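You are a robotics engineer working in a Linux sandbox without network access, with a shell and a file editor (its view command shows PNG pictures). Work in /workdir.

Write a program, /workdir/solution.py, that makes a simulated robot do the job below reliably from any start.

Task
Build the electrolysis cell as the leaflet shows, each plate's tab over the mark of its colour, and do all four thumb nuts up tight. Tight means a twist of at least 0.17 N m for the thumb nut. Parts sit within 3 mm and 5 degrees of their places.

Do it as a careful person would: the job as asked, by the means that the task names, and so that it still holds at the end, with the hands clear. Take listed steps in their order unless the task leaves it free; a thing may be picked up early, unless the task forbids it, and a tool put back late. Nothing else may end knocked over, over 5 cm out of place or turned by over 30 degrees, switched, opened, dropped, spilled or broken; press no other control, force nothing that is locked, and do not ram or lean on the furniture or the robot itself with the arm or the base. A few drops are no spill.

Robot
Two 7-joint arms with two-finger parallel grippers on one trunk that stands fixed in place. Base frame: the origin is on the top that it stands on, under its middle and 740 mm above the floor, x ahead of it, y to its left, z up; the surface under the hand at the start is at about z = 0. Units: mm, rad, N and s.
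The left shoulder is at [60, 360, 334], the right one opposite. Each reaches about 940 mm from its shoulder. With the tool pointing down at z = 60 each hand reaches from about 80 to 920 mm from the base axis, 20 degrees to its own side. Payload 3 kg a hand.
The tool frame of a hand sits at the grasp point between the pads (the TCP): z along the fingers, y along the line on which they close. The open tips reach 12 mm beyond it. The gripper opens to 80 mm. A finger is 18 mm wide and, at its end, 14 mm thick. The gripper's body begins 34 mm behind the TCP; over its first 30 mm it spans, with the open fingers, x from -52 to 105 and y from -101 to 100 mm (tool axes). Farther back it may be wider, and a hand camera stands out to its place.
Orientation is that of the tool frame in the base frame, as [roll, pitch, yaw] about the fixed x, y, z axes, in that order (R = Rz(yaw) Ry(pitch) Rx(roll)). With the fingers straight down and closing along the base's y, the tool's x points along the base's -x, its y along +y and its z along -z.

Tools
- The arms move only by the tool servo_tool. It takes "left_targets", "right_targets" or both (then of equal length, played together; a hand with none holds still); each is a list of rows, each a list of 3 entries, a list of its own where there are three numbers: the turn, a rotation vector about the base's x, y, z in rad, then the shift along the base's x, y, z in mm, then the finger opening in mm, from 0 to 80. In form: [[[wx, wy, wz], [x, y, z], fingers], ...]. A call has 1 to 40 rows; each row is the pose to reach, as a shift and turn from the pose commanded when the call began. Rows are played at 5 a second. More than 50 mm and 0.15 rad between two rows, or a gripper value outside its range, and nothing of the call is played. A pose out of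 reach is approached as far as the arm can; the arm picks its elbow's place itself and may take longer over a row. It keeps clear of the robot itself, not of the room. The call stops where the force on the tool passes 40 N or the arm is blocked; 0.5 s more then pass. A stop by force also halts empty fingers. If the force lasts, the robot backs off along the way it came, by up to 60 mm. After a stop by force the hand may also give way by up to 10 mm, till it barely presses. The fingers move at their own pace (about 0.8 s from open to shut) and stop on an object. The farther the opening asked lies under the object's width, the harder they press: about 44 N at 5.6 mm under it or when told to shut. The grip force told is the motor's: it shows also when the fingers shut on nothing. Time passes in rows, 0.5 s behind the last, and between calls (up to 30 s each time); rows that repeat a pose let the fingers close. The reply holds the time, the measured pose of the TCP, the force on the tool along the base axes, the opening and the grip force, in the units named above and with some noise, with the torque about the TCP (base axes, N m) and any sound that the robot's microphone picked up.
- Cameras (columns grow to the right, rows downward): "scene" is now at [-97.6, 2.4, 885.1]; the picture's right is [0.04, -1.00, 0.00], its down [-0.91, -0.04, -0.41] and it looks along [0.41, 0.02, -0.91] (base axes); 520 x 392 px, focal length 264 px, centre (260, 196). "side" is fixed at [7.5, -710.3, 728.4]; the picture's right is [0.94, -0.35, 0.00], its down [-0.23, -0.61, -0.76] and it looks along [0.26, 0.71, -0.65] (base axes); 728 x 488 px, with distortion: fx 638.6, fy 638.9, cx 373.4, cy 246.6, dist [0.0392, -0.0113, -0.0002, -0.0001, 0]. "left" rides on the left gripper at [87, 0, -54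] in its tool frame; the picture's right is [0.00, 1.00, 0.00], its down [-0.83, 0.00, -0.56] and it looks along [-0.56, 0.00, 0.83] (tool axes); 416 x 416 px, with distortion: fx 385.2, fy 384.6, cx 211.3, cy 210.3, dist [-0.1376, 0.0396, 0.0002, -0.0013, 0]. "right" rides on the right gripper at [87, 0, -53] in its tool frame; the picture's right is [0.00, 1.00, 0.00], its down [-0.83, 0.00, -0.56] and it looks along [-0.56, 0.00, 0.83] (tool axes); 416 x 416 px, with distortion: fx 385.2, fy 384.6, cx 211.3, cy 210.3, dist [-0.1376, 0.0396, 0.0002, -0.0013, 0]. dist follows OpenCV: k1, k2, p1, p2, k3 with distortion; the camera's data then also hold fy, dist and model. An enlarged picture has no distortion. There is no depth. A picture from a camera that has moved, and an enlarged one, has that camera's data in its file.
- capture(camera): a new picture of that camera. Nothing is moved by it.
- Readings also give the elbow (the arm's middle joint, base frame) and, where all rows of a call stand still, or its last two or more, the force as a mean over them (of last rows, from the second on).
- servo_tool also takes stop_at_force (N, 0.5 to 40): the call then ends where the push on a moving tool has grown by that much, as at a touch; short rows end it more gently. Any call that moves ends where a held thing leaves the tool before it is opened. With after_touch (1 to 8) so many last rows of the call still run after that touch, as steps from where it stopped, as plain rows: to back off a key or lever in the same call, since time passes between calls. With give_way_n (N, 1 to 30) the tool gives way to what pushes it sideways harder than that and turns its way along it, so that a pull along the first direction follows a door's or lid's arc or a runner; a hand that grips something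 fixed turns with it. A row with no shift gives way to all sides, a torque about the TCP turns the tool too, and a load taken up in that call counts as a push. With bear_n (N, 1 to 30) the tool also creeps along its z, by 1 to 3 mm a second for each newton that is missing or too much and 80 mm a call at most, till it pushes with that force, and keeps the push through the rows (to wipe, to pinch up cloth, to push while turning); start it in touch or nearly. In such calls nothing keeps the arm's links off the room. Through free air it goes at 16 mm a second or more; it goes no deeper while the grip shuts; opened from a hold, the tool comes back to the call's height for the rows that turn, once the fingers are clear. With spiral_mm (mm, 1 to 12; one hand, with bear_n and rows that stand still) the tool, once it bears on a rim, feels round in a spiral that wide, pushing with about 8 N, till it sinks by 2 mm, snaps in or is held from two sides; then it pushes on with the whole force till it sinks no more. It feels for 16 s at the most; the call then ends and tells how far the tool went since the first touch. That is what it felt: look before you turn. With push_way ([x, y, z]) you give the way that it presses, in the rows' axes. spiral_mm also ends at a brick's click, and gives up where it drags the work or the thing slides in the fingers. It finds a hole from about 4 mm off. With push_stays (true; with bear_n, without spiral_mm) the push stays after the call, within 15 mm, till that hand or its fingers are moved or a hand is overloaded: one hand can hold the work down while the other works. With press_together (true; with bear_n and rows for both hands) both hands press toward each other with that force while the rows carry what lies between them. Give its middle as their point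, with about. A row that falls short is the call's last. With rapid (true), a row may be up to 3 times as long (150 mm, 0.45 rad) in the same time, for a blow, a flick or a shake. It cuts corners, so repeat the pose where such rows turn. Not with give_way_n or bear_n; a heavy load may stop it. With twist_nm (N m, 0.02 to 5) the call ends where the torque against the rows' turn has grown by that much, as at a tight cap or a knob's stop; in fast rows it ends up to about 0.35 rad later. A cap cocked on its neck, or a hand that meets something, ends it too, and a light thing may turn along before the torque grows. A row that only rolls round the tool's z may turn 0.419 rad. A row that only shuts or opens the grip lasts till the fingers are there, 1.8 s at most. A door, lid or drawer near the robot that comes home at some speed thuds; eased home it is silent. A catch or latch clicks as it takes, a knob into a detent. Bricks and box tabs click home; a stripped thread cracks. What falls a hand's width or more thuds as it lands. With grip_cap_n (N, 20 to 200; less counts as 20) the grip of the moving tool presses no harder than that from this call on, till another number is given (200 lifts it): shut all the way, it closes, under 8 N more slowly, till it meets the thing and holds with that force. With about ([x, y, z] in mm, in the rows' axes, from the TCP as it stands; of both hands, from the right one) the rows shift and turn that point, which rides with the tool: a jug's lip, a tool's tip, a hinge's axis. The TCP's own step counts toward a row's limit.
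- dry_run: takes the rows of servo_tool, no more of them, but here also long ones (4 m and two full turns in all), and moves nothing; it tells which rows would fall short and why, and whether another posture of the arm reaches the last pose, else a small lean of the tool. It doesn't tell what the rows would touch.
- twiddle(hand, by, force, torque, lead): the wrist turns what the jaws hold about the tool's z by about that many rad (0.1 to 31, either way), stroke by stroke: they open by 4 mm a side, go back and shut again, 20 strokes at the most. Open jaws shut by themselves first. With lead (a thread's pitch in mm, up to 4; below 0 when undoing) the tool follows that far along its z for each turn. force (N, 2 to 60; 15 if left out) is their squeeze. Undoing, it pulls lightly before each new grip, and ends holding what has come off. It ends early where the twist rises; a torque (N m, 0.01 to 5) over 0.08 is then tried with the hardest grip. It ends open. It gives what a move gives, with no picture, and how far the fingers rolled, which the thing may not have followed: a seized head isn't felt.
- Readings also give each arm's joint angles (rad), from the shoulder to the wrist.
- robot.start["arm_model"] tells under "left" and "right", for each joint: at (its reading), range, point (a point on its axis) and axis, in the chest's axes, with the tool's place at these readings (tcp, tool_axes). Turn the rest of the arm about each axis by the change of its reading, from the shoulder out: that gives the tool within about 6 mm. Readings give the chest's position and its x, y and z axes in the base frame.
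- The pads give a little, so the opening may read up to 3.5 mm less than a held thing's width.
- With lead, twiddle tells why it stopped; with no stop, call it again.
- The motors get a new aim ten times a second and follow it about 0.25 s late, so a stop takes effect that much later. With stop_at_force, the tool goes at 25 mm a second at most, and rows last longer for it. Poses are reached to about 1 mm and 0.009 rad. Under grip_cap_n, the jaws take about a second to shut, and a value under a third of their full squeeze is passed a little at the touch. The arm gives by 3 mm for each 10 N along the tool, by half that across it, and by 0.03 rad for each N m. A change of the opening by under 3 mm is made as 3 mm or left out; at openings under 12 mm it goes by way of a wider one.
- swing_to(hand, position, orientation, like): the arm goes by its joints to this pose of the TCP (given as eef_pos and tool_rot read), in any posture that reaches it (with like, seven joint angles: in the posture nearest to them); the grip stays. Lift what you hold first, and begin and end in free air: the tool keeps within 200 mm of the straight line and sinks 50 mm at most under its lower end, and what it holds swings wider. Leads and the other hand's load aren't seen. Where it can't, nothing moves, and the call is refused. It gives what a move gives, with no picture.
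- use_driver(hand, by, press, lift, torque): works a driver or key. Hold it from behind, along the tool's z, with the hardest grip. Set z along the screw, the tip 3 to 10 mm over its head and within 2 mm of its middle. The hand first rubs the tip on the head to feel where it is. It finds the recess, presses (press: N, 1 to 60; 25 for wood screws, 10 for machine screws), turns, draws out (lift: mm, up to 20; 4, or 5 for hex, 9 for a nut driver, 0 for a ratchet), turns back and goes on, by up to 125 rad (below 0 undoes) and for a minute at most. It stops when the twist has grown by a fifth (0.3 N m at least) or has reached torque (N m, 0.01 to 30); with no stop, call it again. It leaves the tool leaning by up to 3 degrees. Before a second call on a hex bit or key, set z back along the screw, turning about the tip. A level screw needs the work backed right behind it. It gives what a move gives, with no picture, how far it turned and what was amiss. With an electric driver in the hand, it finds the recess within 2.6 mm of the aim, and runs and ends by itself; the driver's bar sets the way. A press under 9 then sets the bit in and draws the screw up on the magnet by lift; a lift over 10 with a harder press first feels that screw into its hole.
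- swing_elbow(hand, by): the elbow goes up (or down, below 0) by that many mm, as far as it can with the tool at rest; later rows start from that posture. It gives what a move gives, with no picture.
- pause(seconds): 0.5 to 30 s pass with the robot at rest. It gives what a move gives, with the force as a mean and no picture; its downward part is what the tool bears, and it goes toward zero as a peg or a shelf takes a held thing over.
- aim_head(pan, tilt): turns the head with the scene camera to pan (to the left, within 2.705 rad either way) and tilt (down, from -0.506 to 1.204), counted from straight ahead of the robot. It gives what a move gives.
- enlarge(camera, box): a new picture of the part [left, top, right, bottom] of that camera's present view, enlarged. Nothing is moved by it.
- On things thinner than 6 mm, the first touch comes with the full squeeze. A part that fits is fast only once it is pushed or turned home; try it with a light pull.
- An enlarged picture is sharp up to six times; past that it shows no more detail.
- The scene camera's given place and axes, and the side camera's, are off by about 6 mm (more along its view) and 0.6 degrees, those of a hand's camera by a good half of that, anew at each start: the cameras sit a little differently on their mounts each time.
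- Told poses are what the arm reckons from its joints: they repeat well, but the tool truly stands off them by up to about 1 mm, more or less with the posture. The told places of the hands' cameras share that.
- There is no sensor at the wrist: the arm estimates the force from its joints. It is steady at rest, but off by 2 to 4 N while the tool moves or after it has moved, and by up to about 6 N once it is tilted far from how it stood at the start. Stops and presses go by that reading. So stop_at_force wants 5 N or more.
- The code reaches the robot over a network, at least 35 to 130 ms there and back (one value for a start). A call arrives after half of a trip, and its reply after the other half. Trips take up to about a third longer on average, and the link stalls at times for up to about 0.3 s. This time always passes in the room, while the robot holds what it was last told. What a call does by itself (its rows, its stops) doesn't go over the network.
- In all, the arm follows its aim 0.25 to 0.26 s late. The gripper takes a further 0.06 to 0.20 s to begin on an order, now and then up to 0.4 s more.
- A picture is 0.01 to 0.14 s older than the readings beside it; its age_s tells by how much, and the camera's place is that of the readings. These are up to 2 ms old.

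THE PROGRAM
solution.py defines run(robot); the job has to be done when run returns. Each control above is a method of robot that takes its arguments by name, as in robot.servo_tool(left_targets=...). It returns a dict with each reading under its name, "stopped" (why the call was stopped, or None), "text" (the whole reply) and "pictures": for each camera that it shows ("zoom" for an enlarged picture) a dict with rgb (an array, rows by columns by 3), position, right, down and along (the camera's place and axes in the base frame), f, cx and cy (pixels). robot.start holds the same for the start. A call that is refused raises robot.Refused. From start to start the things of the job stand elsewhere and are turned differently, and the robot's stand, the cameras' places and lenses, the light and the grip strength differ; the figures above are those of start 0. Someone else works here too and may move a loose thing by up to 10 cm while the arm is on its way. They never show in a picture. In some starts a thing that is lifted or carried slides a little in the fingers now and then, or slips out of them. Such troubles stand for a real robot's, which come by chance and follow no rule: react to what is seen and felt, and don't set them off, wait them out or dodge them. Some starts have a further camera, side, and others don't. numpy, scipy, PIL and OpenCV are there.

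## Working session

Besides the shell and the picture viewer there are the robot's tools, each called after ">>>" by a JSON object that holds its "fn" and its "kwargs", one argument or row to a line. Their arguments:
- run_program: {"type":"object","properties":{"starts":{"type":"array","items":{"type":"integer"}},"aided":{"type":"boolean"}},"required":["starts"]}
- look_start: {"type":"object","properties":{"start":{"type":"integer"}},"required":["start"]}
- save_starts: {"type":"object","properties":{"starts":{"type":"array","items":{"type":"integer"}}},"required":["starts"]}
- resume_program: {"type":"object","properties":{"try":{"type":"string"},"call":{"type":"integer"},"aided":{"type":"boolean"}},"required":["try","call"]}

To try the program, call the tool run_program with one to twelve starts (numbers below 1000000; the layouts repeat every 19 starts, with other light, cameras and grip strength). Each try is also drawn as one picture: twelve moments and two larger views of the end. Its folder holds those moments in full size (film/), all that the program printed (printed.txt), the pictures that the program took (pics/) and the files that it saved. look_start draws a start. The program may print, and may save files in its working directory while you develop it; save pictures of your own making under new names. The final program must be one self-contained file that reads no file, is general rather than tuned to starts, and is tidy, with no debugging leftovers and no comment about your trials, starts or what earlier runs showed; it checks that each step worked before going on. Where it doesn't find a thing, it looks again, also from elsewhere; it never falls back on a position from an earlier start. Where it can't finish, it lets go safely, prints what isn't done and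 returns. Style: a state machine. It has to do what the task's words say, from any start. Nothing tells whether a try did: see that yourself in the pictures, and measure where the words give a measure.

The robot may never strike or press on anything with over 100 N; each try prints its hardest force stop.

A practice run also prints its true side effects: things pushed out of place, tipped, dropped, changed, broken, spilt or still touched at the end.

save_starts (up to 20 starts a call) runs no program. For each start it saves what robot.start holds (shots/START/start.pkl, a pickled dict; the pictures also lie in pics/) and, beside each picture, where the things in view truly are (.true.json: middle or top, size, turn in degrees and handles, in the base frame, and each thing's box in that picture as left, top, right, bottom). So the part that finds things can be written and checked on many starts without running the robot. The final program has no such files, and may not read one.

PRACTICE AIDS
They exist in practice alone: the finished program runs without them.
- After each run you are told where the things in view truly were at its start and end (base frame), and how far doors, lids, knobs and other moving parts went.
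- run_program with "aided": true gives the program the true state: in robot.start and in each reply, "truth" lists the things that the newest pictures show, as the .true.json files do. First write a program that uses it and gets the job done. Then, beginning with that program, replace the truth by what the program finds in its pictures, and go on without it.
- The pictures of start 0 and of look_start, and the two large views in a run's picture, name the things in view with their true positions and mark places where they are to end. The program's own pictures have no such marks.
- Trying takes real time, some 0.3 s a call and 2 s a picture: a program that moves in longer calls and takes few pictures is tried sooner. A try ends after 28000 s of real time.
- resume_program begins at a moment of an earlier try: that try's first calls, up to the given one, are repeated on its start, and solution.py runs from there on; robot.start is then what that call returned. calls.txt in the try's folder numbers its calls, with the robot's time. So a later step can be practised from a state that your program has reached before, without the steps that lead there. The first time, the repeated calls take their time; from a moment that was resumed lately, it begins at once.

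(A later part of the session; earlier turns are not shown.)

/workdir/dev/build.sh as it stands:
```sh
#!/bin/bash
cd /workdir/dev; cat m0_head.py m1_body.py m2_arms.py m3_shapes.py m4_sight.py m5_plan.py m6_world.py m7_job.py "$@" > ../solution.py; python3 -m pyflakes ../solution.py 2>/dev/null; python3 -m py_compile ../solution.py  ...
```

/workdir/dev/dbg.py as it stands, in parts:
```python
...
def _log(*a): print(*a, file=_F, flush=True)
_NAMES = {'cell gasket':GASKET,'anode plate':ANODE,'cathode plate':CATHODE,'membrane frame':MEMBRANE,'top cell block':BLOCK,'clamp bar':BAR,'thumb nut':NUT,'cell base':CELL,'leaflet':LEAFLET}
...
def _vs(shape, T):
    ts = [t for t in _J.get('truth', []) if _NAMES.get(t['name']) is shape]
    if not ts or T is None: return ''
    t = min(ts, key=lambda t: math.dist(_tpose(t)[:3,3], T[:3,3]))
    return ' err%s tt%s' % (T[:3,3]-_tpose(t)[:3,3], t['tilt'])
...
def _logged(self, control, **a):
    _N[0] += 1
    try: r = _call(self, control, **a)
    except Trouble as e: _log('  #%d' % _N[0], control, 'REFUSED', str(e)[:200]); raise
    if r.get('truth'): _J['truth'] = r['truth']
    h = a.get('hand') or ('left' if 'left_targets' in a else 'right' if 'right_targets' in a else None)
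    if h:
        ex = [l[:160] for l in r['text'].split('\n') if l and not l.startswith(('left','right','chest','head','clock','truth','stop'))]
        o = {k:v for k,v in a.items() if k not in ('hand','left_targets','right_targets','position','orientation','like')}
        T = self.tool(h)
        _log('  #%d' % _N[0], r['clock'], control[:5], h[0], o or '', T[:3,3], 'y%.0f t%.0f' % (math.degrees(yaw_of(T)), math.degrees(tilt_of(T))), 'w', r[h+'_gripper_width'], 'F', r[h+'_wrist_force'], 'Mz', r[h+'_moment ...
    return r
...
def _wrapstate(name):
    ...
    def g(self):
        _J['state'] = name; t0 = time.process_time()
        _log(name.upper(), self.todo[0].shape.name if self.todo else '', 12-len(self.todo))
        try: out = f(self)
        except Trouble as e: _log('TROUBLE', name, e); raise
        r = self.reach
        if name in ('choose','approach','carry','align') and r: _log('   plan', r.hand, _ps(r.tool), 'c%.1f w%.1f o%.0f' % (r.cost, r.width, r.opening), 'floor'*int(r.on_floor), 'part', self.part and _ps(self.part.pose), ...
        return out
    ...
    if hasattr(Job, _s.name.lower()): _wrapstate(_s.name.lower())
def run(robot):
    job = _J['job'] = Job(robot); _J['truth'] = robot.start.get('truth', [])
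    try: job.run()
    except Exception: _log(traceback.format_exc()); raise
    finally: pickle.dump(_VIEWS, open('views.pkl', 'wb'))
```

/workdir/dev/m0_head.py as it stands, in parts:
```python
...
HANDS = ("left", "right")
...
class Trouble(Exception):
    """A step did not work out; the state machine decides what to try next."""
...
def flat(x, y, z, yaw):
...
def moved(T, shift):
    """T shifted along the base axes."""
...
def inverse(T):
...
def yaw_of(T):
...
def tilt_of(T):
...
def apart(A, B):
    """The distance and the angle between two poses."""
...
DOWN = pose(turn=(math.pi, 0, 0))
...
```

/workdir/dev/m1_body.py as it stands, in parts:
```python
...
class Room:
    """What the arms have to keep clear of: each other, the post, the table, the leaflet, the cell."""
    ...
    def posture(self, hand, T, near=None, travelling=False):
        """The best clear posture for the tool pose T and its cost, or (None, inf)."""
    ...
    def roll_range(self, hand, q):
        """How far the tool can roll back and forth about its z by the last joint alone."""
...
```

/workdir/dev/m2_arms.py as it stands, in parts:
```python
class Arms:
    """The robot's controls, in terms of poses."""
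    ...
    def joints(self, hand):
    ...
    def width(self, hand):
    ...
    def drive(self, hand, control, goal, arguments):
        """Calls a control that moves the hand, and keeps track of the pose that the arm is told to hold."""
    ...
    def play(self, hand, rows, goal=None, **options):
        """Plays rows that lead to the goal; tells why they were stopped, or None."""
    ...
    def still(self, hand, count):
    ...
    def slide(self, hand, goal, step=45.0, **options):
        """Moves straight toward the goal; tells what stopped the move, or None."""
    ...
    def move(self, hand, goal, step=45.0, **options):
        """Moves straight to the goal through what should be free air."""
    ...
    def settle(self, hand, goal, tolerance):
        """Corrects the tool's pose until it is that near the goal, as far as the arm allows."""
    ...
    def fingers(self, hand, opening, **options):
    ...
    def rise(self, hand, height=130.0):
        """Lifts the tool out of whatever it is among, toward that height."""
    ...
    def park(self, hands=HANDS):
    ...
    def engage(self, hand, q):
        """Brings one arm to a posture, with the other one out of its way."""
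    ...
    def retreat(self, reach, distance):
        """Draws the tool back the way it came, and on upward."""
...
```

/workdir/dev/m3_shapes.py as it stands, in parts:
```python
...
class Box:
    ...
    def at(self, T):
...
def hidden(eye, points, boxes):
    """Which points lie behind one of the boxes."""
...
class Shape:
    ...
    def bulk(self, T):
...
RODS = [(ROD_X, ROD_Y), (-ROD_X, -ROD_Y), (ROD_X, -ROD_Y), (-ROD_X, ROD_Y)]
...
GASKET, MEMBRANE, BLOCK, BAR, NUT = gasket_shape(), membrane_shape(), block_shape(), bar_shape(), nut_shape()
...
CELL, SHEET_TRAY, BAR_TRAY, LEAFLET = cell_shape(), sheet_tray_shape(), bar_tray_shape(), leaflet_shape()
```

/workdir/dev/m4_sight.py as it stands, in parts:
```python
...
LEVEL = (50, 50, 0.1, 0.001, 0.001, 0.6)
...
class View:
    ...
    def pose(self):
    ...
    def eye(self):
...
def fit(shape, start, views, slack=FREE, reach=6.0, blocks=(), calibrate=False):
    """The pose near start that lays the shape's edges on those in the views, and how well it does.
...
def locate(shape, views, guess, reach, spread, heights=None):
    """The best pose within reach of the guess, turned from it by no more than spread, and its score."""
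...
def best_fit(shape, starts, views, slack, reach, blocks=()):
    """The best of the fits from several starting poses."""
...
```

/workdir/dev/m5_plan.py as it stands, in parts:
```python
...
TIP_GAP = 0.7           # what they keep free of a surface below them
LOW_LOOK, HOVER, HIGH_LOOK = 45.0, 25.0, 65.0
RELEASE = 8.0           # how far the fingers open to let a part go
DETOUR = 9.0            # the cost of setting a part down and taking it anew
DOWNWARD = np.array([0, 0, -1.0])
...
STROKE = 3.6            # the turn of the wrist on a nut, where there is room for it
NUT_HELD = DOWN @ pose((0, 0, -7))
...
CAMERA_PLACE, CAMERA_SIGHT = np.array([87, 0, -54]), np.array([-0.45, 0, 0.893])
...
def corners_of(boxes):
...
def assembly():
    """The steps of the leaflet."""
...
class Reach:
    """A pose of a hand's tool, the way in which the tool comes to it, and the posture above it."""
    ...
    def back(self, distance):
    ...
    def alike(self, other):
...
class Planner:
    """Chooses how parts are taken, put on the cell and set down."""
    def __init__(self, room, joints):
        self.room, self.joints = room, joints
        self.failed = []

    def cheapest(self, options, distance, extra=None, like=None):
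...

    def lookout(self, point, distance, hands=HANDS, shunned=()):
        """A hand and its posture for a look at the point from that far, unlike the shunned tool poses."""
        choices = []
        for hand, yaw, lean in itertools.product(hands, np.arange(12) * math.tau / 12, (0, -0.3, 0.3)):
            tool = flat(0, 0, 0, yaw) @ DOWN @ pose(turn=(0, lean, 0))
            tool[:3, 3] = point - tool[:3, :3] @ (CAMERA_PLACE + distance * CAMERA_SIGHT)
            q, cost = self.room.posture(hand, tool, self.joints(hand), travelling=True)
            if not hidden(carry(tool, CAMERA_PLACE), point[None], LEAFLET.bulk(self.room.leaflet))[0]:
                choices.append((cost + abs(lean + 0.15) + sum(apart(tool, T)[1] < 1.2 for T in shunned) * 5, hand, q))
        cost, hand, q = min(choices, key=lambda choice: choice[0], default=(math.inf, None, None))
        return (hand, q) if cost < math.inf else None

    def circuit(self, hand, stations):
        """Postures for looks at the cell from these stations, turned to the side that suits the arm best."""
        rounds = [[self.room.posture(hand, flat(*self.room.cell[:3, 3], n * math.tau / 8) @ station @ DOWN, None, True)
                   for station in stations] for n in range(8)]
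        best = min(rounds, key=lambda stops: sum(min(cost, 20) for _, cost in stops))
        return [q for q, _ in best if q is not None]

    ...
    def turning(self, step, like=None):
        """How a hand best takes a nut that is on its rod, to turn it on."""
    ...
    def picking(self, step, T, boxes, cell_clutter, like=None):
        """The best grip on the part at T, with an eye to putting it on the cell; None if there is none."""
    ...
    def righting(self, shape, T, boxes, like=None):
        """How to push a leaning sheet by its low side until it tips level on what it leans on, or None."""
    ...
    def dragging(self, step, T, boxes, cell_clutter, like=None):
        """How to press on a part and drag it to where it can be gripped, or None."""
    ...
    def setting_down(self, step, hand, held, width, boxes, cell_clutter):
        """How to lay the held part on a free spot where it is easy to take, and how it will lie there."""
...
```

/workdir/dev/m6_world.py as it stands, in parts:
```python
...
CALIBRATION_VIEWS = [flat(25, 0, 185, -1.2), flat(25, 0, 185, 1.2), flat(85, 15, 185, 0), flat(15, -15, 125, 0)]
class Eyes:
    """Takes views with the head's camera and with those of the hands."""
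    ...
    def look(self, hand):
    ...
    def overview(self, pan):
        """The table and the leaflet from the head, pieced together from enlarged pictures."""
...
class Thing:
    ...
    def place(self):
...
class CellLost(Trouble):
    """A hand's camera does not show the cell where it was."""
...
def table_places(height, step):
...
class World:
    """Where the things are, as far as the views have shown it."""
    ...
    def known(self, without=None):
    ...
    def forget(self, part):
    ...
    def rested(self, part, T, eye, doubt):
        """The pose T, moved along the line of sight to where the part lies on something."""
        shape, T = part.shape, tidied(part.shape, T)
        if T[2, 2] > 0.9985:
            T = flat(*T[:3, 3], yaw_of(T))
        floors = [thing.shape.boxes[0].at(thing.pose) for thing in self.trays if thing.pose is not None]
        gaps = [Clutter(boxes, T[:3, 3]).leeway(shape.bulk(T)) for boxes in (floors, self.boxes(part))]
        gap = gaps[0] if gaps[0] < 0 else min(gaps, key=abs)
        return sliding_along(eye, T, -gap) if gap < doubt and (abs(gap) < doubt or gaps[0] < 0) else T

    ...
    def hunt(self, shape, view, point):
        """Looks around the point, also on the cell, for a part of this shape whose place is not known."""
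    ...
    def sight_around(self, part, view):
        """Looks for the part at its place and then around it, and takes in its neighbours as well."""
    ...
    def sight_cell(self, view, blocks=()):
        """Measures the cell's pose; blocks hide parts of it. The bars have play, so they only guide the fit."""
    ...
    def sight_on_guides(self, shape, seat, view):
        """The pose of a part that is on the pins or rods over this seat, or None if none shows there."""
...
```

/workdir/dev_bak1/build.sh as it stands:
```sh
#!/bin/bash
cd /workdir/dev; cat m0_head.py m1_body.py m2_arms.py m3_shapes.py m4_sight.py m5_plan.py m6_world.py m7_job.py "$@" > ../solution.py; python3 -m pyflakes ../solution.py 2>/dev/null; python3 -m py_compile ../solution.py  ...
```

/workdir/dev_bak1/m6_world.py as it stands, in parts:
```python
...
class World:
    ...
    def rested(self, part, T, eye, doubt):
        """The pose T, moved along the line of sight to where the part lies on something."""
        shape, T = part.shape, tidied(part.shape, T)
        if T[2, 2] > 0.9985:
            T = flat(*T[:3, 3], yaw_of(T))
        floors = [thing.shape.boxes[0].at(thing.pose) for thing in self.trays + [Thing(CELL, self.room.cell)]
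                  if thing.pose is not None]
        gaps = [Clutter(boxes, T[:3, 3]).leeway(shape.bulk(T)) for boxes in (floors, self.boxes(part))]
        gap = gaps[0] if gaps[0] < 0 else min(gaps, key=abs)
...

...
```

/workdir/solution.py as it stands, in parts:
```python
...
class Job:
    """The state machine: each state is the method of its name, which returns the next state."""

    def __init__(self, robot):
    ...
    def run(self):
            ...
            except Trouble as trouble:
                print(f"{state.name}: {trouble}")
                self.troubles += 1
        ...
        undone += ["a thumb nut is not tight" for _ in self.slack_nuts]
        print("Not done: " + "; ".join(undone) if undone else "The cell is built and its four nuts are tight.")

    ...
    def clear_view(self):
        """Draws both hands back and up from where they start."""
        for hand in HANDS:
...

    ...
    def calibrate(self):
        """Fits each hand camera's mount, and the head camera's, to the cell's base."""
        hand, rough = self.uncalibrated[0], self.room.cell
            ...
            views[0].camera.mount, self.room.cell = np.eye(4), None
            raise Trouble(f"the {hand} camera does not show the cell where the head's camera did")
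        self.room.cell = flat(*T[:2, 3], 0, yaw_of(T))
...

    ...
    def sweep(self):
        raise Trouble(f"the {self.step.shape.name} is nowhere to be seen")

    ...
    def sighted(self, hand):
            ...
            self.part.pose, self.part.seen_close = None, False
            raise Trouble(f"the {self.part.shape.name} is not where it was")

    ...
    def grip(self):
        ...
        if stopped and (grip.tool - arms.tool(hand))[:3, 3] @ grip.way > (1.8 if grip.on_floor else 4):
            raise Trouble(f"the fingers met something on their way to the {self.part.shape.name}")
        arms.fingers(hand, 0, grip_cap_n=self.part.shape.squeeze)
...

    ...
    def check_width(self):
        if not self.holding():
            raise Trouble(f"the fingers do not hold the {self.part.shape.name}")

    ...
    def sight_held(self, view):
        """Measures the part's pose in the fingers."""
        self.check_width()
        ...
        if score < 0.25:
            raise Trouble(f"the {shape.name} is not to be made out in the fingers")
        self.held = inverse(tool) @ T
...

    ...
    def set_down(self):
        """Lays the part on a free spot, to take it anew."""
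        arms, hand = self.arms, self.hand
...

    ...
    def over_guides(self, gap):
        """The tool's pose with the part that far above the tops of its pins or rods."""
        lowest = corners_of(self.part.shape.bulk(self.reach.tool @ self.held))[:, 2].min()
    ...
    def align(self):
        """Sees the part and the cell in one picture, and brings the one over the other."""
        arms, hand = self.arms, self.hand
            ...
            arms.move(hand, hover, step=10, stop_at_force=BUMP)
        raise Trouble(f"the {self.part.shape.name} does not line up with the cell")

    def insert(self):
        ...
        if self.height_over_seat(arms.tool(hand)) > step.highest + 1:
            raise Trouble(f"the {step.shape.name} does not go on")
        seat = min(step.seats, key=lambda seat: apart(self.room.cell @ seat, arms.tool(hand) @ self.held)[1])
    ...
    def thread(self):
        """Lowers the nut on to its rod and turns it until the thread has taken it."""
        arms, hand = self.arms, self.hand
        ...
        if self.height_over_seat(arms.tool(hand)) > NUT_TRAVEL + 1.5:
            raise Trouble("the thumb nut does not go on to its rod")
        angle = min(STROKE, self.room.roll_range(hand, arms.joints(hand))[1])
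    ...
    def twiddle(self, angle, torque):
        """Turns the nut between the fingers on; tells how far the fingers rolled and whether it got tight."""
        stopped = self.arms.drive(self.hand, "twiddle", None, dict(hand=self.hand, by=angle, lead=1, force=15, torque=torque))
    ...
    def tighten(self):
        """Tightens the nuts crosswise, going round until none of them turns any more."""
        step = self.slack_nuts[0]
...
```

```bash
cd /workdir/dev; python3 - <<'E'
def sub(f,a,b,n=1):
    s=open(f).read(); assert s.count(a)>=1,(f,a); open(f,'w').write(s.replace(a,b,n))
sub('m6_world.py','''        floors = [thing.shape.boxes[0].at(thing.pose) for thing in self.trays if thing.pose is not None]
''','''        floors = [thing.shape.boxes[0].at(thing.pose) for thing in self.trays + [Thing(CELL, self.room.cell)]
                  if thing.pose is not None]
''')
E
cat > m7_job.py <<'E'


# ---------------------------------------------------------------- the job

TOUCH, BUMP, PUSH = 5.0, 8.0, 12.0      # forces that end a move
NUT_OPENING = 34.0
NUT_TRAVEL = 5.5        # from where a nut rests on its thread to its seat; a turn takes it 1 mm down
TIGHT = 0.28            # the twist for the nuts, with a margin over what is asked
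TROUBLES_PER_STEP = 14


class State(Enum):
    CLEAR_VIEW = auto()
    FIND_CELL = auto()
    CALIBRATE = auto()
    SURVEY = auto()
    SEARCH = auto()
    CHOOSE = auto()
    APPROACH = auto()
    SHIFT = auto()
    GRIP = auto()
    CARRY = auto()
    SET_DOWN = auto()
    ALIGN = auto()
    INSERT = auto()
    THREAD = auto()
    REVISIT = auto()
    CHECK = auto()
    RUN_DOWN = auto()
    TIGHTEN = auto()
    RECOVER = auto()
    GIVE_UP = auto()
    FINISH = auto()
    DONE = auto()


class Job:
    """The state machine: each state is the method of its name, which returns the next state."""

    def __init__(self, robot):
        self.room = Room()
        self.arms = Arms(robot, self.room)
        self.eyes, self.world = Eyes(self.arms), World(self.room)
        self.planner = Planner(self.room, self.arms.joints)
        self.todo, self.skipped = assembly(), []
        self.nuts, self.tight_nuts = [], 0      # the nuts that are on, and how many in a row did not turn
        self.uncalibrated = list(HANDS)
        self.pans = itertools.cycle((0.0, 0.25, -0.25))
        self.overview = None
        self.cell_lost = True
        self.troubles = 0
        self.leads = []         # places to search for a missing part
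        self.part = None        # the part that is being worked on
        self.reach = None       # the plan that a hand is following
        self.held = None        # the part's pose in that hand, while it is held
        self.placed = False     # whether the part was left on the cell and is yet to be checked
        self.height = None      # how far above its seat a nut was last seen

    @property
    def step(self):
        return self.todo[0]

    @property
    def hand(self):
        return self.reach.hand

    def run(self):
        state = State.CLEAR_VIEW
        while state is not State.DONE and self.troubles < TROUBLES_PER_STEP + 3:
            try:
                state = getattr(self, state.name.lower())()
            except Trouble as trouble:
                print(f"{state.name}: {trouble}")
                self.troubles += 1
                self.cell_lost |= isinstance(trouble, CellLost)
                state = State.RECOVER if self.troubles < TROUBLES_PER_STEP else State.GIVE_UP
        undone = [f"a {step.shape.name} is not on" for step in self.skipped + self.todo]
        if self.tight_nuts < len(RODS):
            undone.append("not all thumb nuts are tight")
        print("Not done: " + "; ".join(undone) if undone else "The cell is built and its four nuts are tight.")

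    def onward(self):
        """The state that takes the job up from where it stands."""
        if self.cell_lost:
            return State.FIND_CELL
        if self.uncalibrated:
            return State.CALIBRATE
        if self.holding():
            return State.CARRY
        return State.REVISIT if self.placed else State.CHOOSE

    # -- finding things

    def clear_view(self):
        """Draws both hands back and up from where they start."""
        for hand in HANDS:
            self.arms.slide(hand, moved(self.arms.tool(hand), (-100, 0, 120)))
        return State.FIND_CELL

    def find_cell(self):
        self.overview = self.eyes.overview(next(self.pans))
        self.world.find_cell(self.overview)
        self.cell_lost = False
        return self.onward()

    def calibrate(self):
        """Fits each hand camera's mount, and the head camera's, to the cell's base."""
        hand, rough = self.uncalibrated[0], self.room.cell
        views = []
        for q in self.planner.circuit(hand, CALIBRATION_VIEWS):
            self.arms.engage(hand, q)
            views.append(self.eyes.look(hand))
        T, _ = locate(CELL, views, rough, 24, 0.12)
        for reach in (8, 3):
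            T, score = fit(CELL, flat(*T[:2, 3], 0, yaw_of(T)), views, LEVEL, reach, calibrate=True)
        if score < 0.5:
            views[0].camera.mount = np.eye(4)
            raise CellLost(f"the {hand} camera does not show the cell where the head's camera did")
        self.room.cell = flat(*T[:2, 3], 0, yaw_of(T))
        shift = (self.room.cell - rough)[:3, 3]
        if np.linalg.norm(shift) < 25:
            self.overview.camera.mount = inverse(self.overview.told) @ moved(self.overview.pose, shift)
            self.world.leaflet.pose = self.room.leaflet = moved(self.room.leaflet, shift)
        self.uncalibrated.pop(0)
        if not self.uncalibrated:
            self.world.survey(self.overview)
        return self.onward()

    def survey(self):
        """Looks over the table from the head; should that not do, the hands will search all of it."""
        self.troubles += 2
        if self.troubles >= TROUBLES_PER_STEP:
            raise Trouble(f"the {self.step.shape.name} is nowhere to be seen")
        self.world.survey(self.eyes.overview(next(self.pans)))
        self.leads = sorted(table_places(10, 170), key=lambda place: math.dist(place, self.room.cell[:3, 3]))
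        return State.CHOOSE

    def look_out(self, point, distance):
        """Brings a hand to where its camera shows the point, from another side than on failed tries."""
        self.reach = self.planner.lookout(point, distance)
        if self.reach:
            self.arms.engage(self.hand, self.reach.high)
        return self.reach is not None

    def search(self):
        """Looks with a hand's camera at the next place where the missing part may lie."""
        point = self.leads.pop(0)
        if self.look_out(point, 240):
            self.world.hunt(self.step.shape, self.eyes.look(self.hand), point)
        return State.CHOOSE

    def lose_part(self):
        self.leads.insert(0, np.r_[self.part.place[:2], 10])
        self.world.forget(self.part)

    def sight_part(self):
        if not self.world.sight_around(self.part, self.eyes.look(self.hand)):
            self.lose_part()
            raise Trouble(f"the {self.part.shape.name} is not where it was")

    # -- taking a part

    def plan_taking(self, part, like=None):
        """A grip on the part or, if there is none that works, a way to move it to where there is."""
        boxes, cell_clutter = self.world.boxes(part), self.world.cell_clutter()
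        grip = self.planner.picking(self.step, part.pose, boxes, cell_clutter, like)
        if grip and part.missed_grips < 2:
            return grip
        shift = (self.planner.righting(part.shape, part.pose, boxes, like)
                 or self.planner.dragging(self.step, part.pose, boxes, cell_clutter, like))
        return replace(shift, cost=shift.cost + DETOUR) if shift else grip

    def choose(self):
        if not self.todo:
            return State.TIGHTEN if self.tight_nuts < len(self.nuts) else State.FINISH
        plans = [(self.plan_taking(part), part) for part in self.world.known() if part.shape is self.step.shape]
        if not plans:
            return State.SEARCH if self.leads else State.SURVEY
        self.reach, self.part = min(plans, key=lambda plan: plan[0].cost if plan[0] else math.inf)
        if self.reach is None:
            self.lose_part()
            raise Trouble(f"there is no way to take the {self.part.shape.name} as it seems to lie")
        return State.APPROACH

    def approach(self):
        """Looks from above and again from close by, until the plan holds."""
        for _ in range(5):
            self.arms.engage(self.hand, self.reach.high)
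            self.sight_part()
            earlier, self.reach = self.reach, self.plan_taking(self.part, self.reach)
            if self.reach is None:
                return State.CHOOSE
            if not self.reach.alike(earlier):
                continue
            self.arms.fingers(self.hand, self.reach.opening)
            self.arms.move(self.hand, self.reach.back(LOW_LOOK), step=25, stop_at_force=PUSH)
            self.sight_part()
            earlier, self.reach = self.reach, self.plan_taking(self.part, self.reach)
            if self.reach and self.reach.alike(earlier):
                return State.GRIP if self.reach.shift is None else State.SHIFT
            self.arms.retreat(earlier, 5)
            if self.reach is None:
                return State.CHOOSE
        raise Trouble(f"no plan for taking the {self.part.shape.name} holds")

    def lower_fingers(self):
        """Brings the fingers to where the plan wants them; a floor or a top under them is felt for."""
        arms, hand, plan = self.arms, self.hand, self.reach
        if abs(arms.opening[hand] - plan.opening) > 2:
            arms.fingers(hand, plan.opening)
        arms.move(hand, plan.back(LOW_LOOK - 10))
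        arms.move(hand, plan.back(14), step=10, stop_at_force=BUMP)
        arms.settle(hand, plan.back(14), 0.6)
        feeling = plan.on_floor or plan.shift is not None
        if arms.slide(hand, plan.back(-3 if feeling else 0), step=2 if feeling else 4, stop_at_force=TOUCH):
            if (plan.tool - arms.tool(hand))[:3, 3] @ plan.way > (1.8 if plan.on_floor else 4):
                raise Trouble(f"the fingers met something on their way to the {self.part.shape.name}")
            if plan.on_floor or plan.shift is None:
                arms.move(hand, moved(arms.tool(hand), -TIP_GAP * plan.way))

    def shift(self):
        """Pushes a leaning sheet level, or drags a part by its top, with shut fingers."""
        arms, hand, plan, part = self.arms, self.hand, self.reach, self.part
        self.lower_fingers()
        start = arms.aim[hand]
        if plan.on_floor:
            arms.slide(hand, moved(start, plan.shift), step=3, stop_at_force=BUMP)
            arms.move(hand, moved(arms.tool(hand), -0.25 * plan.shift))
        else:
            arms.slide(hand, moved(start, plan.shift), step=4, bear_n=TOUCH)
        part.pose, part.missed_grips = moved(part.pose, (arms.tool(hand) - start)[:3, 3]), 0
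        self.troubles += 1
        arms.move(hand, moved(arms.tool(hand), (0, 0, LOW_LOOK)), step=12)
        arms.rise(hand)
        self.sight_part()
        return State.CHOOSE if self.troubles < TROUBLES_PER_STEP else State.GIVE_UP

    def grip(self):
        arms, hand, grip, part = self.arms, self.hand, self.reach, self.part
        part.missed_grips += 1
        self.lower_fingers()
        arms.fingers(hand, 0, grip_cap_n=part.shape.squeeze)
        self.held = inverse(arms.tool(hand)) @ part.pose
        self.check_width()
        if arms.slide(hand, moved(arms.aim[hand], -15 * grip.way), step=5, stop_at_force=PUSH):
            self.let_go(part.pose)
            raise Trouble(f"the {part.shape.name} is stuck")
        arms.retreat(grip, LOW_LOOK - 15)
        self.check_width()
        part.missed_grips, self.leads = 0, []
        return State.CARRY

    def holding(self):
        return self.held is not None and -7 < self.arms.width(self.hand) - self.reach.width < 5

    def check_width(self):
        if not self.holding():
            raise Trouble(f"the fingers do not hold the {self.part.shape.name}")

    def let_go(self, T):
        self.part.pose, self.held, self.room.load = T, None, np.zeros((0, 3))
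        self.arms.fingers(self.hand, self.reach.width + RELEASE)

    # -- putting it on

    def sight_held(self, view):
        """Measures the part's pose in the fingers."""
        self.check_width()
        shape, tool = self.part.shape, self.arms.tool(self.hand)
        closing = abs(self.held[1, :3])
        slack = (*(3 - 2 * closing), *((0.02, 0.02, 0.01) if shape is NUT else 0.04 + 0.06 * closing))
        starts = [tool @ pose((x, 0, z)) @ self.held for x in (-6, -3, 0, 3, 6) for z in (-3, 0, 3)]
        T, score = best_fit(shape, starts, [view], slack, 2.5)
        if score < 0.3:
            T, score = locate(shape, [view], tool @ self.held, 24, 0.2)
        if score < 0.25:
            raise Trouble(f"the {shape.name} is not to be made out in the fingers")
        self.held = inverse(tool) @ T
        self.room.load = corners_of(shape.bulk(self.held))

    def plan_placing(self, like=None):
        return self.planner.placing(self.step, self.hand, self.held, self.reach.width, self.world.cell_clutter(), like)

    def carry(self):
        self.sight_held(self.eyes.look(self.hand))
        placing = self.plan_placing()
        if placing is None:
            return State.SET_DOWN
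        self.reach = placing
        self.arms.engage(self.hand, placing.high)
        return State.ALIGN

    def lay_down(self):
        arms, hand = self.arms, self.hand
        self.reach, lying = self.planner.setting_down(self.step, hand, self.held, self.reach.width,
                                                      self.world.boxes(self.part), self.world.cell_clutter())
        arms.engage(hand, self.reach.high)
        arms.move(hand, self.reach.back(LOW_LOOK), step=25)
        arms.slide(hand, self.reach.back(12), step=10, stop_at_force=BUMP)
        arms.slide(hand, self.reach.back(-3), step=3, stop_at_force=TOUCH)
        self.let_go(lying)
        arms.retreat(self.reach, LOW_LOOK)

    def set_down(self):
        """Lays the part on a free spot, to take it anew."""
        self.lay_down()
        self.troubles += 1
        self.sight_part()
        return State.CHOOSE if self.troubles < TROUBLES_PER_STEP else State.GIVE_UP

    def height_over_seat(self):
        return (self.arms.tool(self.hand) @ self.held)[2, 3] - self.step.seats[0][2, 3]

    def over_guides(self, gap):
        """The tool's pose with the part that far above the tops of its pins or rods."""
        lowest = corners_of(self.part.shape.bulk(self.reach.tool @ self.held))[:, 2].min()
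        return self.reach.back(self.step.guide_top + gap - lowest)

    def nearest_seat(self, T):
        return min(self.step.seats, key=lambda seat: apart(self.room.cell @ seat, T)[1])

    def align(self):
        """Sees the part and the cell in one picture, and brings the one over the other."""
        arms, hand = self.arms, self.hand
        for _ in range(6):
            view = self.eyes.look(hand)
            self.sight_held(view)
            self.world.sight_cell(view, self.part.shape.bulk(arms.tool(hand) @ self.held))
            earlier, placing = self.reach, self.plan_placing(self.reach)
            if placing is None or not placing.alike(earlier):
                arms.retreat(earlier, 5)
                return State.CARRY
            self.reach = placing
            hover = self.over_guides(7)
            distance, angle = apart(arms.tool(hand), hover)
            if distance < 2.5 and angle < 0.03:
                return State.THREAD if self.part.shape is NUT else State.INSERT
            if distance > 30:
                arms.slide(hand, moved(hover, (0, 0, 25)), step=25)
            arms.move(hand, hover, step=10, stop_at_force=BUMP)
        raise Trouble(f"the {self.part.shape.name} does not line up with the cell")

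    def leave_on_cell(self):
        self.placed, self.height = True, None
        self.let_go(self.room.cell @ self.nearest_seat(self.arms.tool(self.hand) @ self.held))
        self.arms.retreat(self.reach, HOVER)
        return State.CHECK

    def insert(self):
        arms, hand, step = self.arms, self.hand, self.step
        arms.settle(hand, self.over_guides(3), 0.35)
        to_the_seat = (self.reach.tool @ self.held)[2, 3] - step.seats[0][2, 3] < 1
        arms.slide(hand, self.reach.back(-1.5 if to_the_seat else 0), step=3, stop_at_force=PUSH)
        if self.height_over_seat() > step.highest + 1:
            arms.play(hand, arms.still(hand, 2), bear_n=PUSH, spiral_mm=4, push_way=[0, 0, -1])
        if self.height_over_seat() > step.highest + 1:
            raise Trouble(f"the {step.shape.name} does not go on")
        return self.leave_on_cell()

    def thread(self):
        """Lowers the nut on to its rod and turns it until the thread has taken it."""
        arms, hand = self.arms, self.hand
        arms.settle(hand, self.over_guides(2), 0.3)
        arms.slide(hand, self.reach.back(NUT_TRAVEL - 2), step=1.5, stop_at_force=TOUCH)
        if self.height_over_seat() > NUT_TRAVEL + 1.3:
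            arms.play(hand, arms.still(hand, 2), bear_n=BUMP, spiral_mm=3, push_way=[0, 0, -1])
        if self.height_over_seat() > NUT_TRAVEL + 1.5:
            raise Trouble("the thumb nut does not go on to its rod")
        angle = min(STROKE, self.room.roll_range(hand, arms.joints(hand))[1])
        axis = ((arms.tool(hand) @ self.held) - arms.tool(hand))[:3, 3]
        rows = [[[0, 0, -turn], [0, 0, 0], 0] for turn in np.linspace(0, angle, 2 + int(angle / 0.14))[1:]]
        arms.play(hand, rows, bear_n=TOUCH, about=axis.tolist())
        return self.leave_on_cell()

    def revisit(self):
        if not self.look_out((self.room.cell @ self.step.seats[0])[:3, 3], 170):
            raise Trouble("no hand can look at the cell")
        return State.CHECK

    def check(self):
        """Sees whether the part lies on its seat; if it is not there or hangs higher, it is taken anew."""
        view, part = self.eyes.look(self.hand), self.part
        seat = self.nearest_seat(part.pose)
        self.world.sight_cell(view, part.shape.bulk(part.pose))
        T = self.world.sight_on_guides(part.shape, seat, view)
        if T is None:
            self.placed = False
            self.lose_part()
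            raise Trouble(f"the {part.shape.name} is not on the cell")
        part.pose, earlier, self.height = T, self.height, T[2, 3] - seat[2, 3]
        if part.shape is NUT and self.height > 1.2 and (earlier is None or self.height < earlier - 0.7):
            return State.RUN_DOWN
        self.placed = False
        if self.height > 2.5 or tilt_of(T) > 0.085:
            raise Trouble(f"the {part.shape.name} does not lie on its seat")
        if part.shape is NUT:
            self.nuts.append(self.step)
        self.world.loose.remove(part)
        self.world.built.append((self.todo.pop(0).shape, seat))
        self.part, self.troubles, self.leads, self.planner.failed = None, 0, [], []
        return State.CHOOSE

    # -- turning the nuts

    def turn_nut(self, step, height, angle, torque):
        """Turns a nut that is that high above its seat; tells how far it went and whether the twist rose."""
        arms = self.arms
        self.reach = self.planner.turning(step, self.reach)
        if self.reach is None:
            raise Trouble("no hand can turn the thumb nut")
        hand, tool = self.hand, self.reach.tool
        arms.engage(hand, self.reach.high)
        arms.fingers(hand, NUT_OPENING)
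        arms.move(hand, self.reach.back(HOVER + 10), step=25)
        self.world.sight_cell(self.eyes.look(hand), NUT.bulk(moved(self.room.cell @ step.seats[0], (0, 0, height))))
        goal = flat(*carry(self.room.cell @ step.seats[0], (0, 0, height + NUT_HELD[2, 3])), yaw_of(tool)) @ DOWN
        arms.settle(hand, moved(goal, (0, 0, HOVER - 5)), 1.0)
        arms.move(hand, goal, step=5, stop_at_force=BUMP)
        arms.settle(hand, goal, 0.3)
        stopped = arms.drive(hand, "twiddle", None, dict(hand=hand, by=angle, lead=1, force=15, torque=torque))
        rolled = arms.reading["fingers rolled"]
        arms.retreat(self.reach, HOVER)
        return rolled, "twist" in (stopped or "")

    def run_down(self):
        """Turns the nut down until it is just short of its bar."""
        self.turn_nut(self.step, self.height, min(31, math.tau * (self.height - 0.4)), 0.15)
        return State.CHECK

    def tighten(self):
        """Tightens the nuts crosswise, going round until none of them turns any more."""
        rolled, tight = self.turn_nut(self.nuts[0], 0, 12, TIGHT)
        self.nuts.append(self.nuts.pop(0))
        self.tight_nuts = self.tight_nuts + 1 if tight and rolled < 1.0 else 0
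        self.troubles += self.tight_nuts == 0
        return State.CHOOSE if self.troubles < TROUBLES_PER_STEP else State.FINISH

    # -- when something goes wrong

    def recover(self):
        """Accounts for a part that has left the fingers, and lifts the hands clear."""
        if self.reach:
            self.planner.failed.append(self.reach)
        if self.held is not None and not self.holding():
            self.let_go(self.arms.tool(self.hand) @ self.held)
            seat = self.room.cell @ self.nearest_seat(self.part.pose)
            self.placed, self.height = math.dist(self.part.place[:2], seat[:2, 3]) < 15, None
            if not self.placed:
                self.lose_part()
        for hand in HANDS:
            self.arms.rise(hand)
        return self.onward()

    def give_up(self):
        """Puts down what is held and leaves the step undone, and with it those that build on it."""
        if self.holding():
            try:
                self.arms.rise(self.hand)
                self.lay_down()
            except Trouble:
                tool = self.arms.tool(self.hand)
                self.arms.slide(self.hand, moved(tool, tool[2, 3] * DOWNWARD), step=10, stop_at_force=TOUCH)
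                self.let_go(None)
        if not self.todo or self.step.shape is not NUT:
            return State.FINISH
        self.skipped.append(self.todo.pop(0))
        self.held, self.placed, self.troubles = None, False, 0
        return State.RECOVER

    def finish(self):
        self.arms.park()
        return State.DONE


def run(robot):
    Job(robot).run()
E
python3 - <<'E'
def sub(f,a,b,n=1):
    s=open(f).read(); assert s.count(a)>=1,(f,a); open(f,'w').write(s.replace(a,b,n))
s=open('m5_plan.py').read()
i=s.index('    def lookout('); j=s.index('    def circuit(')
s=s[:i]+'''    def lookout(self, point, distance):
        """A hand's pose for a look at the point from that far, or None."""
        choices = []
        for hand, yaw, lean in itertools.product(HANDS, np.arange(12) * math.tau / 12, (0, -0.3, 0.3)):
            tool = flat(0, 0, 0, yaw) @ DOWN @ pose(turn=(0, lean, 0))
            tool[:3, 3] = point - tool[:3, :3] @ (CAMERA_PLACE + distance * CAMERA_SIGHT)
            q, cost = self.room.posture(hand, tool, self.joints(hand), travelling=True)
            if q is not None and not hidden(carry(tool, CAMERA_PLACE), point[None], LEAFLET.bulk(self.room.leaflet))[0]:
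                again = sum(apart(tool, seen)[0] < 100 and apart(tool, seen)[1] < 1.2 for seen in self.outlooks)
                choices.append(Reach(hand, tool, cost + abs(lean + 0.15) + 3 * again, high=q))
        best = min(choices, key=lambda choice: choice.cost, default=None)
        self.outlooks += [best.tool] if best else []
        return best

'''+s[j:]
open('m5_plan.py','w').write(s)
sub('m5_plan.py','        self.failed = []\n','        self.failed, self.outlooks = [], []     # what not to try again in the same way\n')
sub('m7_job.py',', from another side than on failed tries."""',', from another side than before."""')
sub('dbg.py',"def run(robot):","""_print = print
def print(*a, **k):
    if k or a[0].startswith(('Not done', 'The cell')): _print(*a, **k)
    else: _J.setdefault('tr', []).append(a[0][:45])
_route = Room.route
def _routed(self, hand, start, goal, other, barred=()):
    try: return _route(self, hand, start, goal, other, barred)
    except Trouble: _log('   NOROUTE', hand, np.round(start,2).tolist(), np.round(goal,2).tolist(), np.round(other,2).tolist()); raise
Room.route = _routed
def run(robot):""")
sub('dbg.py',"    finally: pickle","    finally: _log('END', job.arms.reading['clock'], _J.get('tr')); pickle")
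sub('dbg.py',"'floor'*int(r.on_floor),","'floor'*int(r.on_floor), '' if r.shift is None else r.shift,")
sub('dbg.py',"if l and not l.startswith(('left','right','chest','head','clock','truth','stop'))","if l and not l.startswith(('left','right','chest','head','clock','truth','stop'))")
sub('dbg.py',"_NAMES.get(t['name']) is shape]","getattr(_NAMES.get(t['name']),'name',0)==shape.name]")
sub('dbg.py',"ex = [l[:160] for l in r['text'].split('\\n') if l and not l.startswith(('left','right','chest','head','clock','truth','stop'))]","ex = [l[:100] for l in r['text'].split('\\n') if l and not l.startswith(('left','right','chest','head','clock','truth','stop'))]")
E
grep -n "stops so far" ../runs/020_start4/log.txt | head -2 | cut -c1-200; grep -n "ex = " dbg.py; ./build.sh dbg.py; python3 t9.py 2>&1 | tail -3
```

```text
188:  #120 157.1 servo l {'grip_cap_n': 20} [439.7 455.9  16.5] y90 t0 w 61.9 F [0.4, -0.7, -0.1] Mz 0.06 stopped in row 1 (left hand): the force on the tool passed its limit a ['stops so far: 1, the 
191:  #121 158.4 servo l  [439.7 455.9  16.4] y90 t0 w 64.9 F [0.2, -0.5, -0.2] Mz 0.05  ['stops so far: 1, the hardest at 40 N']
30:        ex = [l[:100] for l in r['text'].split('\n') if l and not l.startswith(('left','right','chest','head','clock','truth','stop'))]
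2211 ../solution.py
    t0=time.time(); o,sh_=P.dragging(step,T,boxes,cc); line+=f'drag {o.hand} {o.tool[:3,3].round()} {sh_.round()} {time.time()-t0:.0f}s'
                    ^^^^^
TypeError: cannot unpack non-iterable Reach object
```

```bash
cd /workdir/dev; python3 - <<'E'
s=open('t9.py').read()
s=s.replace("o,sh_=P.dragging(step,T,boxes,cc); line+=f'drag {o.hand} {o.tool[:3,3].round()} {sh_.round()} {time.time()-t0:.0f}s'","o=P.righting(step.shape,T,boxes) or P.dragging(step,T,boxes,cc); line+=f' {\"right\" if o.on_floor else \"drag\"} {o.hand} {o.shift.round()} {time.time()-t0:.0f}s' if o else ' STUCK'")
open('t9.py','w').write(s)
E
(python3 t9.py 1 2 3 4 5 6 7 8 > /tmp/a.txt 2>&1 & python3 t9.py 9 10 11 12 13 14 15 16 > /tmp/b.txt 2>&1; wait); cat /tmp/a.txt /tmp/b.txt
```

```text
1 gask/21:r3.6w29t21(1s) top :l5.0w56t20(1s) clam/9:r1.6w16t9(1s) thum:r13.2w24t27(1s)->[330.  -0.   8.]t27(2s)
2 gask:r3.0w29(3s) memb:l2.6w56f(1s) gask/17:l13.6w54f(2s)->[435.  70.   2.]t0(1s) thum:r4.7w24(1s)
3 gask/14:l3.4w56t14f(5s) memb:l2.7w56f(1s) cath:r3.4w56f(1s) gask/26:r3.7w29t26(1s) top :NONE[ 154. -234.    9.](1s) drag left [52. 30.  0.] 1s
4 memb:l2.7w56f(1s) cath/27:NONE[286. 315.  19.](1s) right right [-29.   1.   0.] 0s gask/21:l3.6w29t21(1s) top :r4.4w56t11(1s) clam/8:l1.5w16t8(1s)
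5 gask:l3.1w29(1s) cath:r7.4w56t27(1s) gask:r4.8w29t20(1s) thum/19:r1.8w24t20(4s) thum:l12.3w24t27(2s)->[330. -35.   8.]t27(3s)
6 gask:r3.0w29(2s) gask:l3.0w29(1s)
7 cath:r4.6w56t11(1s) gask:r4.8w29t20(1s) clam/10:r1.5w16t10(1s)
8 gask/13:r2.6w56t13(3s) memb/18:l3.4w56t17f(2s) cath:r3.4w56f(1s) thum:l11.5w24t20(1s)->[330.  -0.   8.]t20(2s)
9 gask:r3.0w29(2s) memb:l5.6w56t11f(2s) gask:l5.2w56t20(1s) top :l5.6w56t27(1s)
10 gask:r3.0w29(2s) gask:l3.1w29(1s) top :l15.3w56t34(0s)->[ 295. -105.    9.]t34(1s) clam/8:l1.5w16t9(1s)
11 gask/22:l3.6w29t23(3s) memb:l2.6w56f(0s) gask/17:r12.8w54t11f(1s)->[400. -35.   1.]t9(2s) thum:r12.8w24t27(1s)->[400. -70.   8.]t27(2s)
12 gask:r3.1w29(1s) clam/9:l1.7w16t10(1s)
13 memb/23:NONE[385. 353.  18.](1s) right left [-29.  -2.  -0.] 0s thum:l3.2w24f(3s) thum:l10.5w24t11(1s)->[330.  -0.   7.]t11(2s)
14 gask/17:r3.3w29t18(3s) memb:l2.6w56f(0s) gask/22:l3.3w29t23(1s) clam/12:l3.1w16t20(1s)
15 memb/17:l4.8w56t17f(2s) gask/21:l3.3w29t22(1s) top :l4.2w56(1s) thum/46:l12.7w24(0s)->[ 435. -105.    7.]t26(2s)
16 memb:l2.8w56f(1s) gask/18:r4.6w29t11(2s)
```

>>> {"fn": "run_program", "kwargs": {
  "starts": [6,4,3,15],
  "aided": true
}}

```text
start 6: the program ran to its end; ended at 2077 s after 836 calls; force stops 0; side effects: none; picture: runs/023_start6/film.png
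truly, at the start (base frame, mm): cell base middle [366.0, -7.0, 40.0], turned 6.0 degrees; cell gasket middle [255.0, 352.0, 20.0], turned -91.0 degrees; anode plate middle [360.0, 207.0, 20.0], turned -90.0 degrees; membrane frame middle [357.0, 341.0, 20.0], turned -75.0 degrees; cathode plate middle [278.0, 200.0, 20.0], turned -90.0 degrees; cell gasket middle [463.0, 202.0, 20.0], turned -83.0 degrees; top cell block middle [236.0, -293.0, 9.0], turned -161.0 degrees; clamp bar middle [401.0, -225.0, 18.0], turned -93.0 degrees; clamp bar middle [404.0, -279.0, 18.0], turned -90.0 degrees; thumb nut middle [404.0, -353.0, 12.0], turned -84.0 degrees; thumb nut middle [222.0, 21.0, 8.0], turned -98.0 degrees; thumb nut middle [313.0, -118.0, 8.0], turned 138.0 degrees; thumb nut middle [490.0, -177.0, 12.0], turned 70.0 degrees; leaflet middle [627.0, -19.0, 133.0], turned -88.0 degrees
truly, at the end (base frame, mm): cell base middle [361.0, -10.0, 40.0], turned 8.0 degrees; cell gasket middle [361.0, -9.0, 44.0], turned -171.0 degrees; anode plate middle [349.0, -11.0, 34.0], turned 8.0 degrees; membrane frame middle [361.0, -10.0, 38.0], turned 9.0 degrees; cathode plate middle [373.0, -8.0, 41.0], turned 9.0 degrees; cell gasket middle [361.0, -10.0, 31.0], turned 8.0 degrees; top cell block middle [361.0, -9.0, 55.0], turned -172.0 degrees; clamp bar middle [387.0, -6.0, 68.0], turned 8.0 degrees; clamp bar middle [336.0, -14.0, 68.0], turned -172.0 degrees; thumb nut middle [341.0, -54.0, 79.0], turned -166.0 degrees; thumb nut middle [392.0, -46.0, 79.0], turned -73.0 degrees; thumb nut middle [381.0, 33.0, 80.0], turned -113.0 degrees; thumb nut middle [329.0, 26.0, 81.0], turned 38.0 degrees
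Not done: not all thumb nuts are tight

start 4: the program ran to its end; ended at 2752 s after 1281 calls; force stops 2, the hardest at 40 N; side effects: none; picture: runs/023_start4/film.png
truly, at the start (base frame, mm): cell base middle [301.0, 121.0, 40.0], turned 138.0 degrees; cell gasket middle [293.0, 455.0, 16.0], turned -87.0 degrees; anode plate middle [370.0, 308.0, 20.0], turned -94.0 degrees; membrane frame middle [441.0, 456.0, 6.0], turned -90.0 degrees; cathode plate middle [286.0, 302.0, 19.0], turned -92.0 degrees; cell gasket middle [451.0, 294.0, 20.0], turned -90.0 degrees; top cell block middle [469.0, 141.0, 9.0], turned -78.0 degrees; clamp bar middle [434.0, -140.0, 15.0], turned -91.0 degrees; clamp bar middle [412.0, -185.0, 18.0], turned -88.0 degrees; thumb nut middle [182.0, -226.0, 8.0], turned 40.0 degrees; thumb nut middle [122.0, -71.0, 8.0], turned 172.0 degrees; thumb nut middle [236.0, -3.0, 8.0], turned 1.0 degrees; thumb nut middle [422.0, -75.0, 12.0], turned 29.0 degrees; leaflet middle [632.0, 36.0, 133.0], turned -90.0 degrees
truly, at the end (base frame, mm): cell base middle [298.0, 121.0, 40.0], turned 132.0 degrees; cell gasket middle [299.0, 120.0, 44.0], turned -49.0 degrees; anode plate middle [306.0, 111.0, 34.0], turned 132.0 degrees; membrane frame middle [298.0, 121.0, 38.0], turned 131.0 degrees; cathode plate middle [290.0, 130.0, 41.0], turned 131.0 degrees; cell gasket middle [298.0, 121.0, 31.0], turned -48.0 degrees; top cell block middle [298.0, 121.0, 55.0], turned 132.0 degrees; clamp bar middle [281.0, 139.0, 68.0], turned -48.0 degrees; clamp bar middle [315.0, 101.0, 69.0], turned -49.0 degrees; thumb nut middle [311.0, 167.0, 80.0], turned -12.0 degrees; thumb nut middle [285.0, 75.0, 81.0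], turned 111.0 degrees; thumb nut middle [345.0, 128.0, 79.0], turned 10.0 degrees; thumb nut middle [251.0, 113.0, 79.0], turned 1.0 degrees
Not done: a thumb nut is not on; not all thumb nuts are tight

start 3: the program ran to its end; ended at 2280 s after 1016 calls; force stops 0; side effects: none; picture: runs/023_start3/film.png
truly, at the start (base frame, mm): cell base middle [180.0, -79.0, 40.0], turned 1.0 degrees; cell gasket middle [237.0, 298.0, 19.0], turned -90.0 degrees; anode plate middle [319.0, 148.0, 20.0], turned -86.0 degrees; membrane frame middle [362.0, 302.0, 6.0], turned -91.0 degrees; cathode plate middle [223.0, 173.0, 20.0], turned -89.0 degrees; cell gasket middle [403.0, 166.0, 17.0], turned -93.0 degrees; top cell block middle [154.0, -234.0, 9.0], turned -51.0 degrees; clamp bar middle [355.0, -284.0, 18.0], turned -81.0 degrees; clamp bar middle [350.0, -351.0, 18.0], turned -94.0 degrees; thumb nut middle [325.0, -58.0, 8.0], turned 67.0 degrees; thumb nut middle [294.0, -197.0, 12.0], turned 3.0 degrees; thumb nut middle [318.0, -430.0, 8.0], turned 173.0 degrees; thumb nut middle [398.0, -42.0, 8.0], turned 33.0 degrees; leaflet middle [550.0, -123.0, 133.0], turned -92.0 degrees
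truly, at the end (base frame, mm): cell base middle [176.0, -72.0, 40.0], turned -1.0 degrees; cell gasket middle [177.0, -72.0, 31.0], turned -1.0 degrees; anode plate middle [165.0, -72.0, 34.0], turned -1.0 degrees; membrane frame middle [177.0, -73.0, 38.0], turned 179.0 degrees; cathode plate middle [189.0, -72.0, 41.0], turned 0.0 degrees; cell gasket middle [176.0, -72.0, 44.0], turned 0.0 degrees; top cell block middle [176.0, -72.0, 54.0], turned 0.0 degrees; clamp bar middle [202.0, -72.0, 67.0], turned -180.0 degrees; clamp bar middle [151.0, -72.0, 67.0], turned 180.0 degrees; thumb nut middle [150.0, -112.0, 79.0], turned -146.0 degrees; thumb nut middle [203.0, -33.0, 79.0], turned 160.0 degrees; thumb nut middle [151.0, -32.0, 79.0], turned -71.0 degrees; thumb nut middle [202.0, -113.0, 79.0], turned -77.0 degrees
Not done: not all thumb nuts are tight

start 15: the program ran to its end; ended at 339 s after 267 calls; force stops 0; side effects: none; picture: runs/023_start15/film.png
truly, at the start (base frame, mm): cell base middle [317.0, -36.0, 40.0], turned -170.0 degrees; cell gasket middle [288.0, 344.0, 19.0], turned -100.0 degrees; anode plate middle [360.0, 208.0, 20.0], turned -93.0 degrees; membrane frame middle [389.0, 341.0, 17.0], turned -103.0 degrees; cathode plate middle [266.0, 209.0, 20.0], turned -92.0 degrees; cell gasket middle [455.0, 191.0, 20.0], turned -89.0 degrees; top cell block middle [130.0, -178.0, 9.0], turned -40.0 degrees; clamp bar middle [419.0, -172.0, 8.0], turned -88.0 degrees; clamp bar middle [405.0, -294.0, 18.0], turned -100.0 degrees; thumb nut middle [573.0, -344.0, 8.0], turned -27.0 degrees; thumb nut middle [226.0, -175.0, 8.0], turned 142.0 degrees; thumb nut middle [508.0, -200.0, 10.0], turned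 -7.0 degrees; thumb nut middle [458.0, -45.0, 8.0], turned -168.0 degrees; leaflet middle [632.0, -28.0, 133.0], turned -89.0 degrees
truly, at the end (base frame, mm): cell base middle [317.0, -36.0, 40.0], turned -170.0 degrees; cell gasket middle [317.0, -37.0, 45.0], turned -171.0 degrees; anode plate middle [328.0, -35.0, 35.0], turned -170.0 degrees; membrane frame middle [317.0, -36.0, 38.0], turned 10.0 degrees; cathode plate middle [305.0, -38.0, 42.0], turned -170.0 degrees; cell gasket middle [317.0, -37.0, 32.0], turned -170.0 degrees; top cell block middle [189.0, -245.0, 9.0], turned 180.0 degrees; clamp bar middle [419.0, -172.0, 8.0], turned -88.0 degrees; clamp bar middle [405.0, -294.0, 18.0], turned -100.0 degrees; thumb nut middle [573.0, -344.0, 8.0], turned -27.0 degrees; thumb nut middle [226.0, -175.0, 8.0], turned 142.0 degrees; thumb nut middle [508.0, -200.0, 10.0], turned -7.0 degrees; thumb nut middle [458.0, -45.0, 8.0], turned -168.0 degrees
Not done: a top block is not on; a clamp bar is not on; a clamp bar is not on; a thumb nut is not on; a thumb nut is not on; a thumb nut is not on; a thumb nut is not on; not all thumb nuts are tight
```

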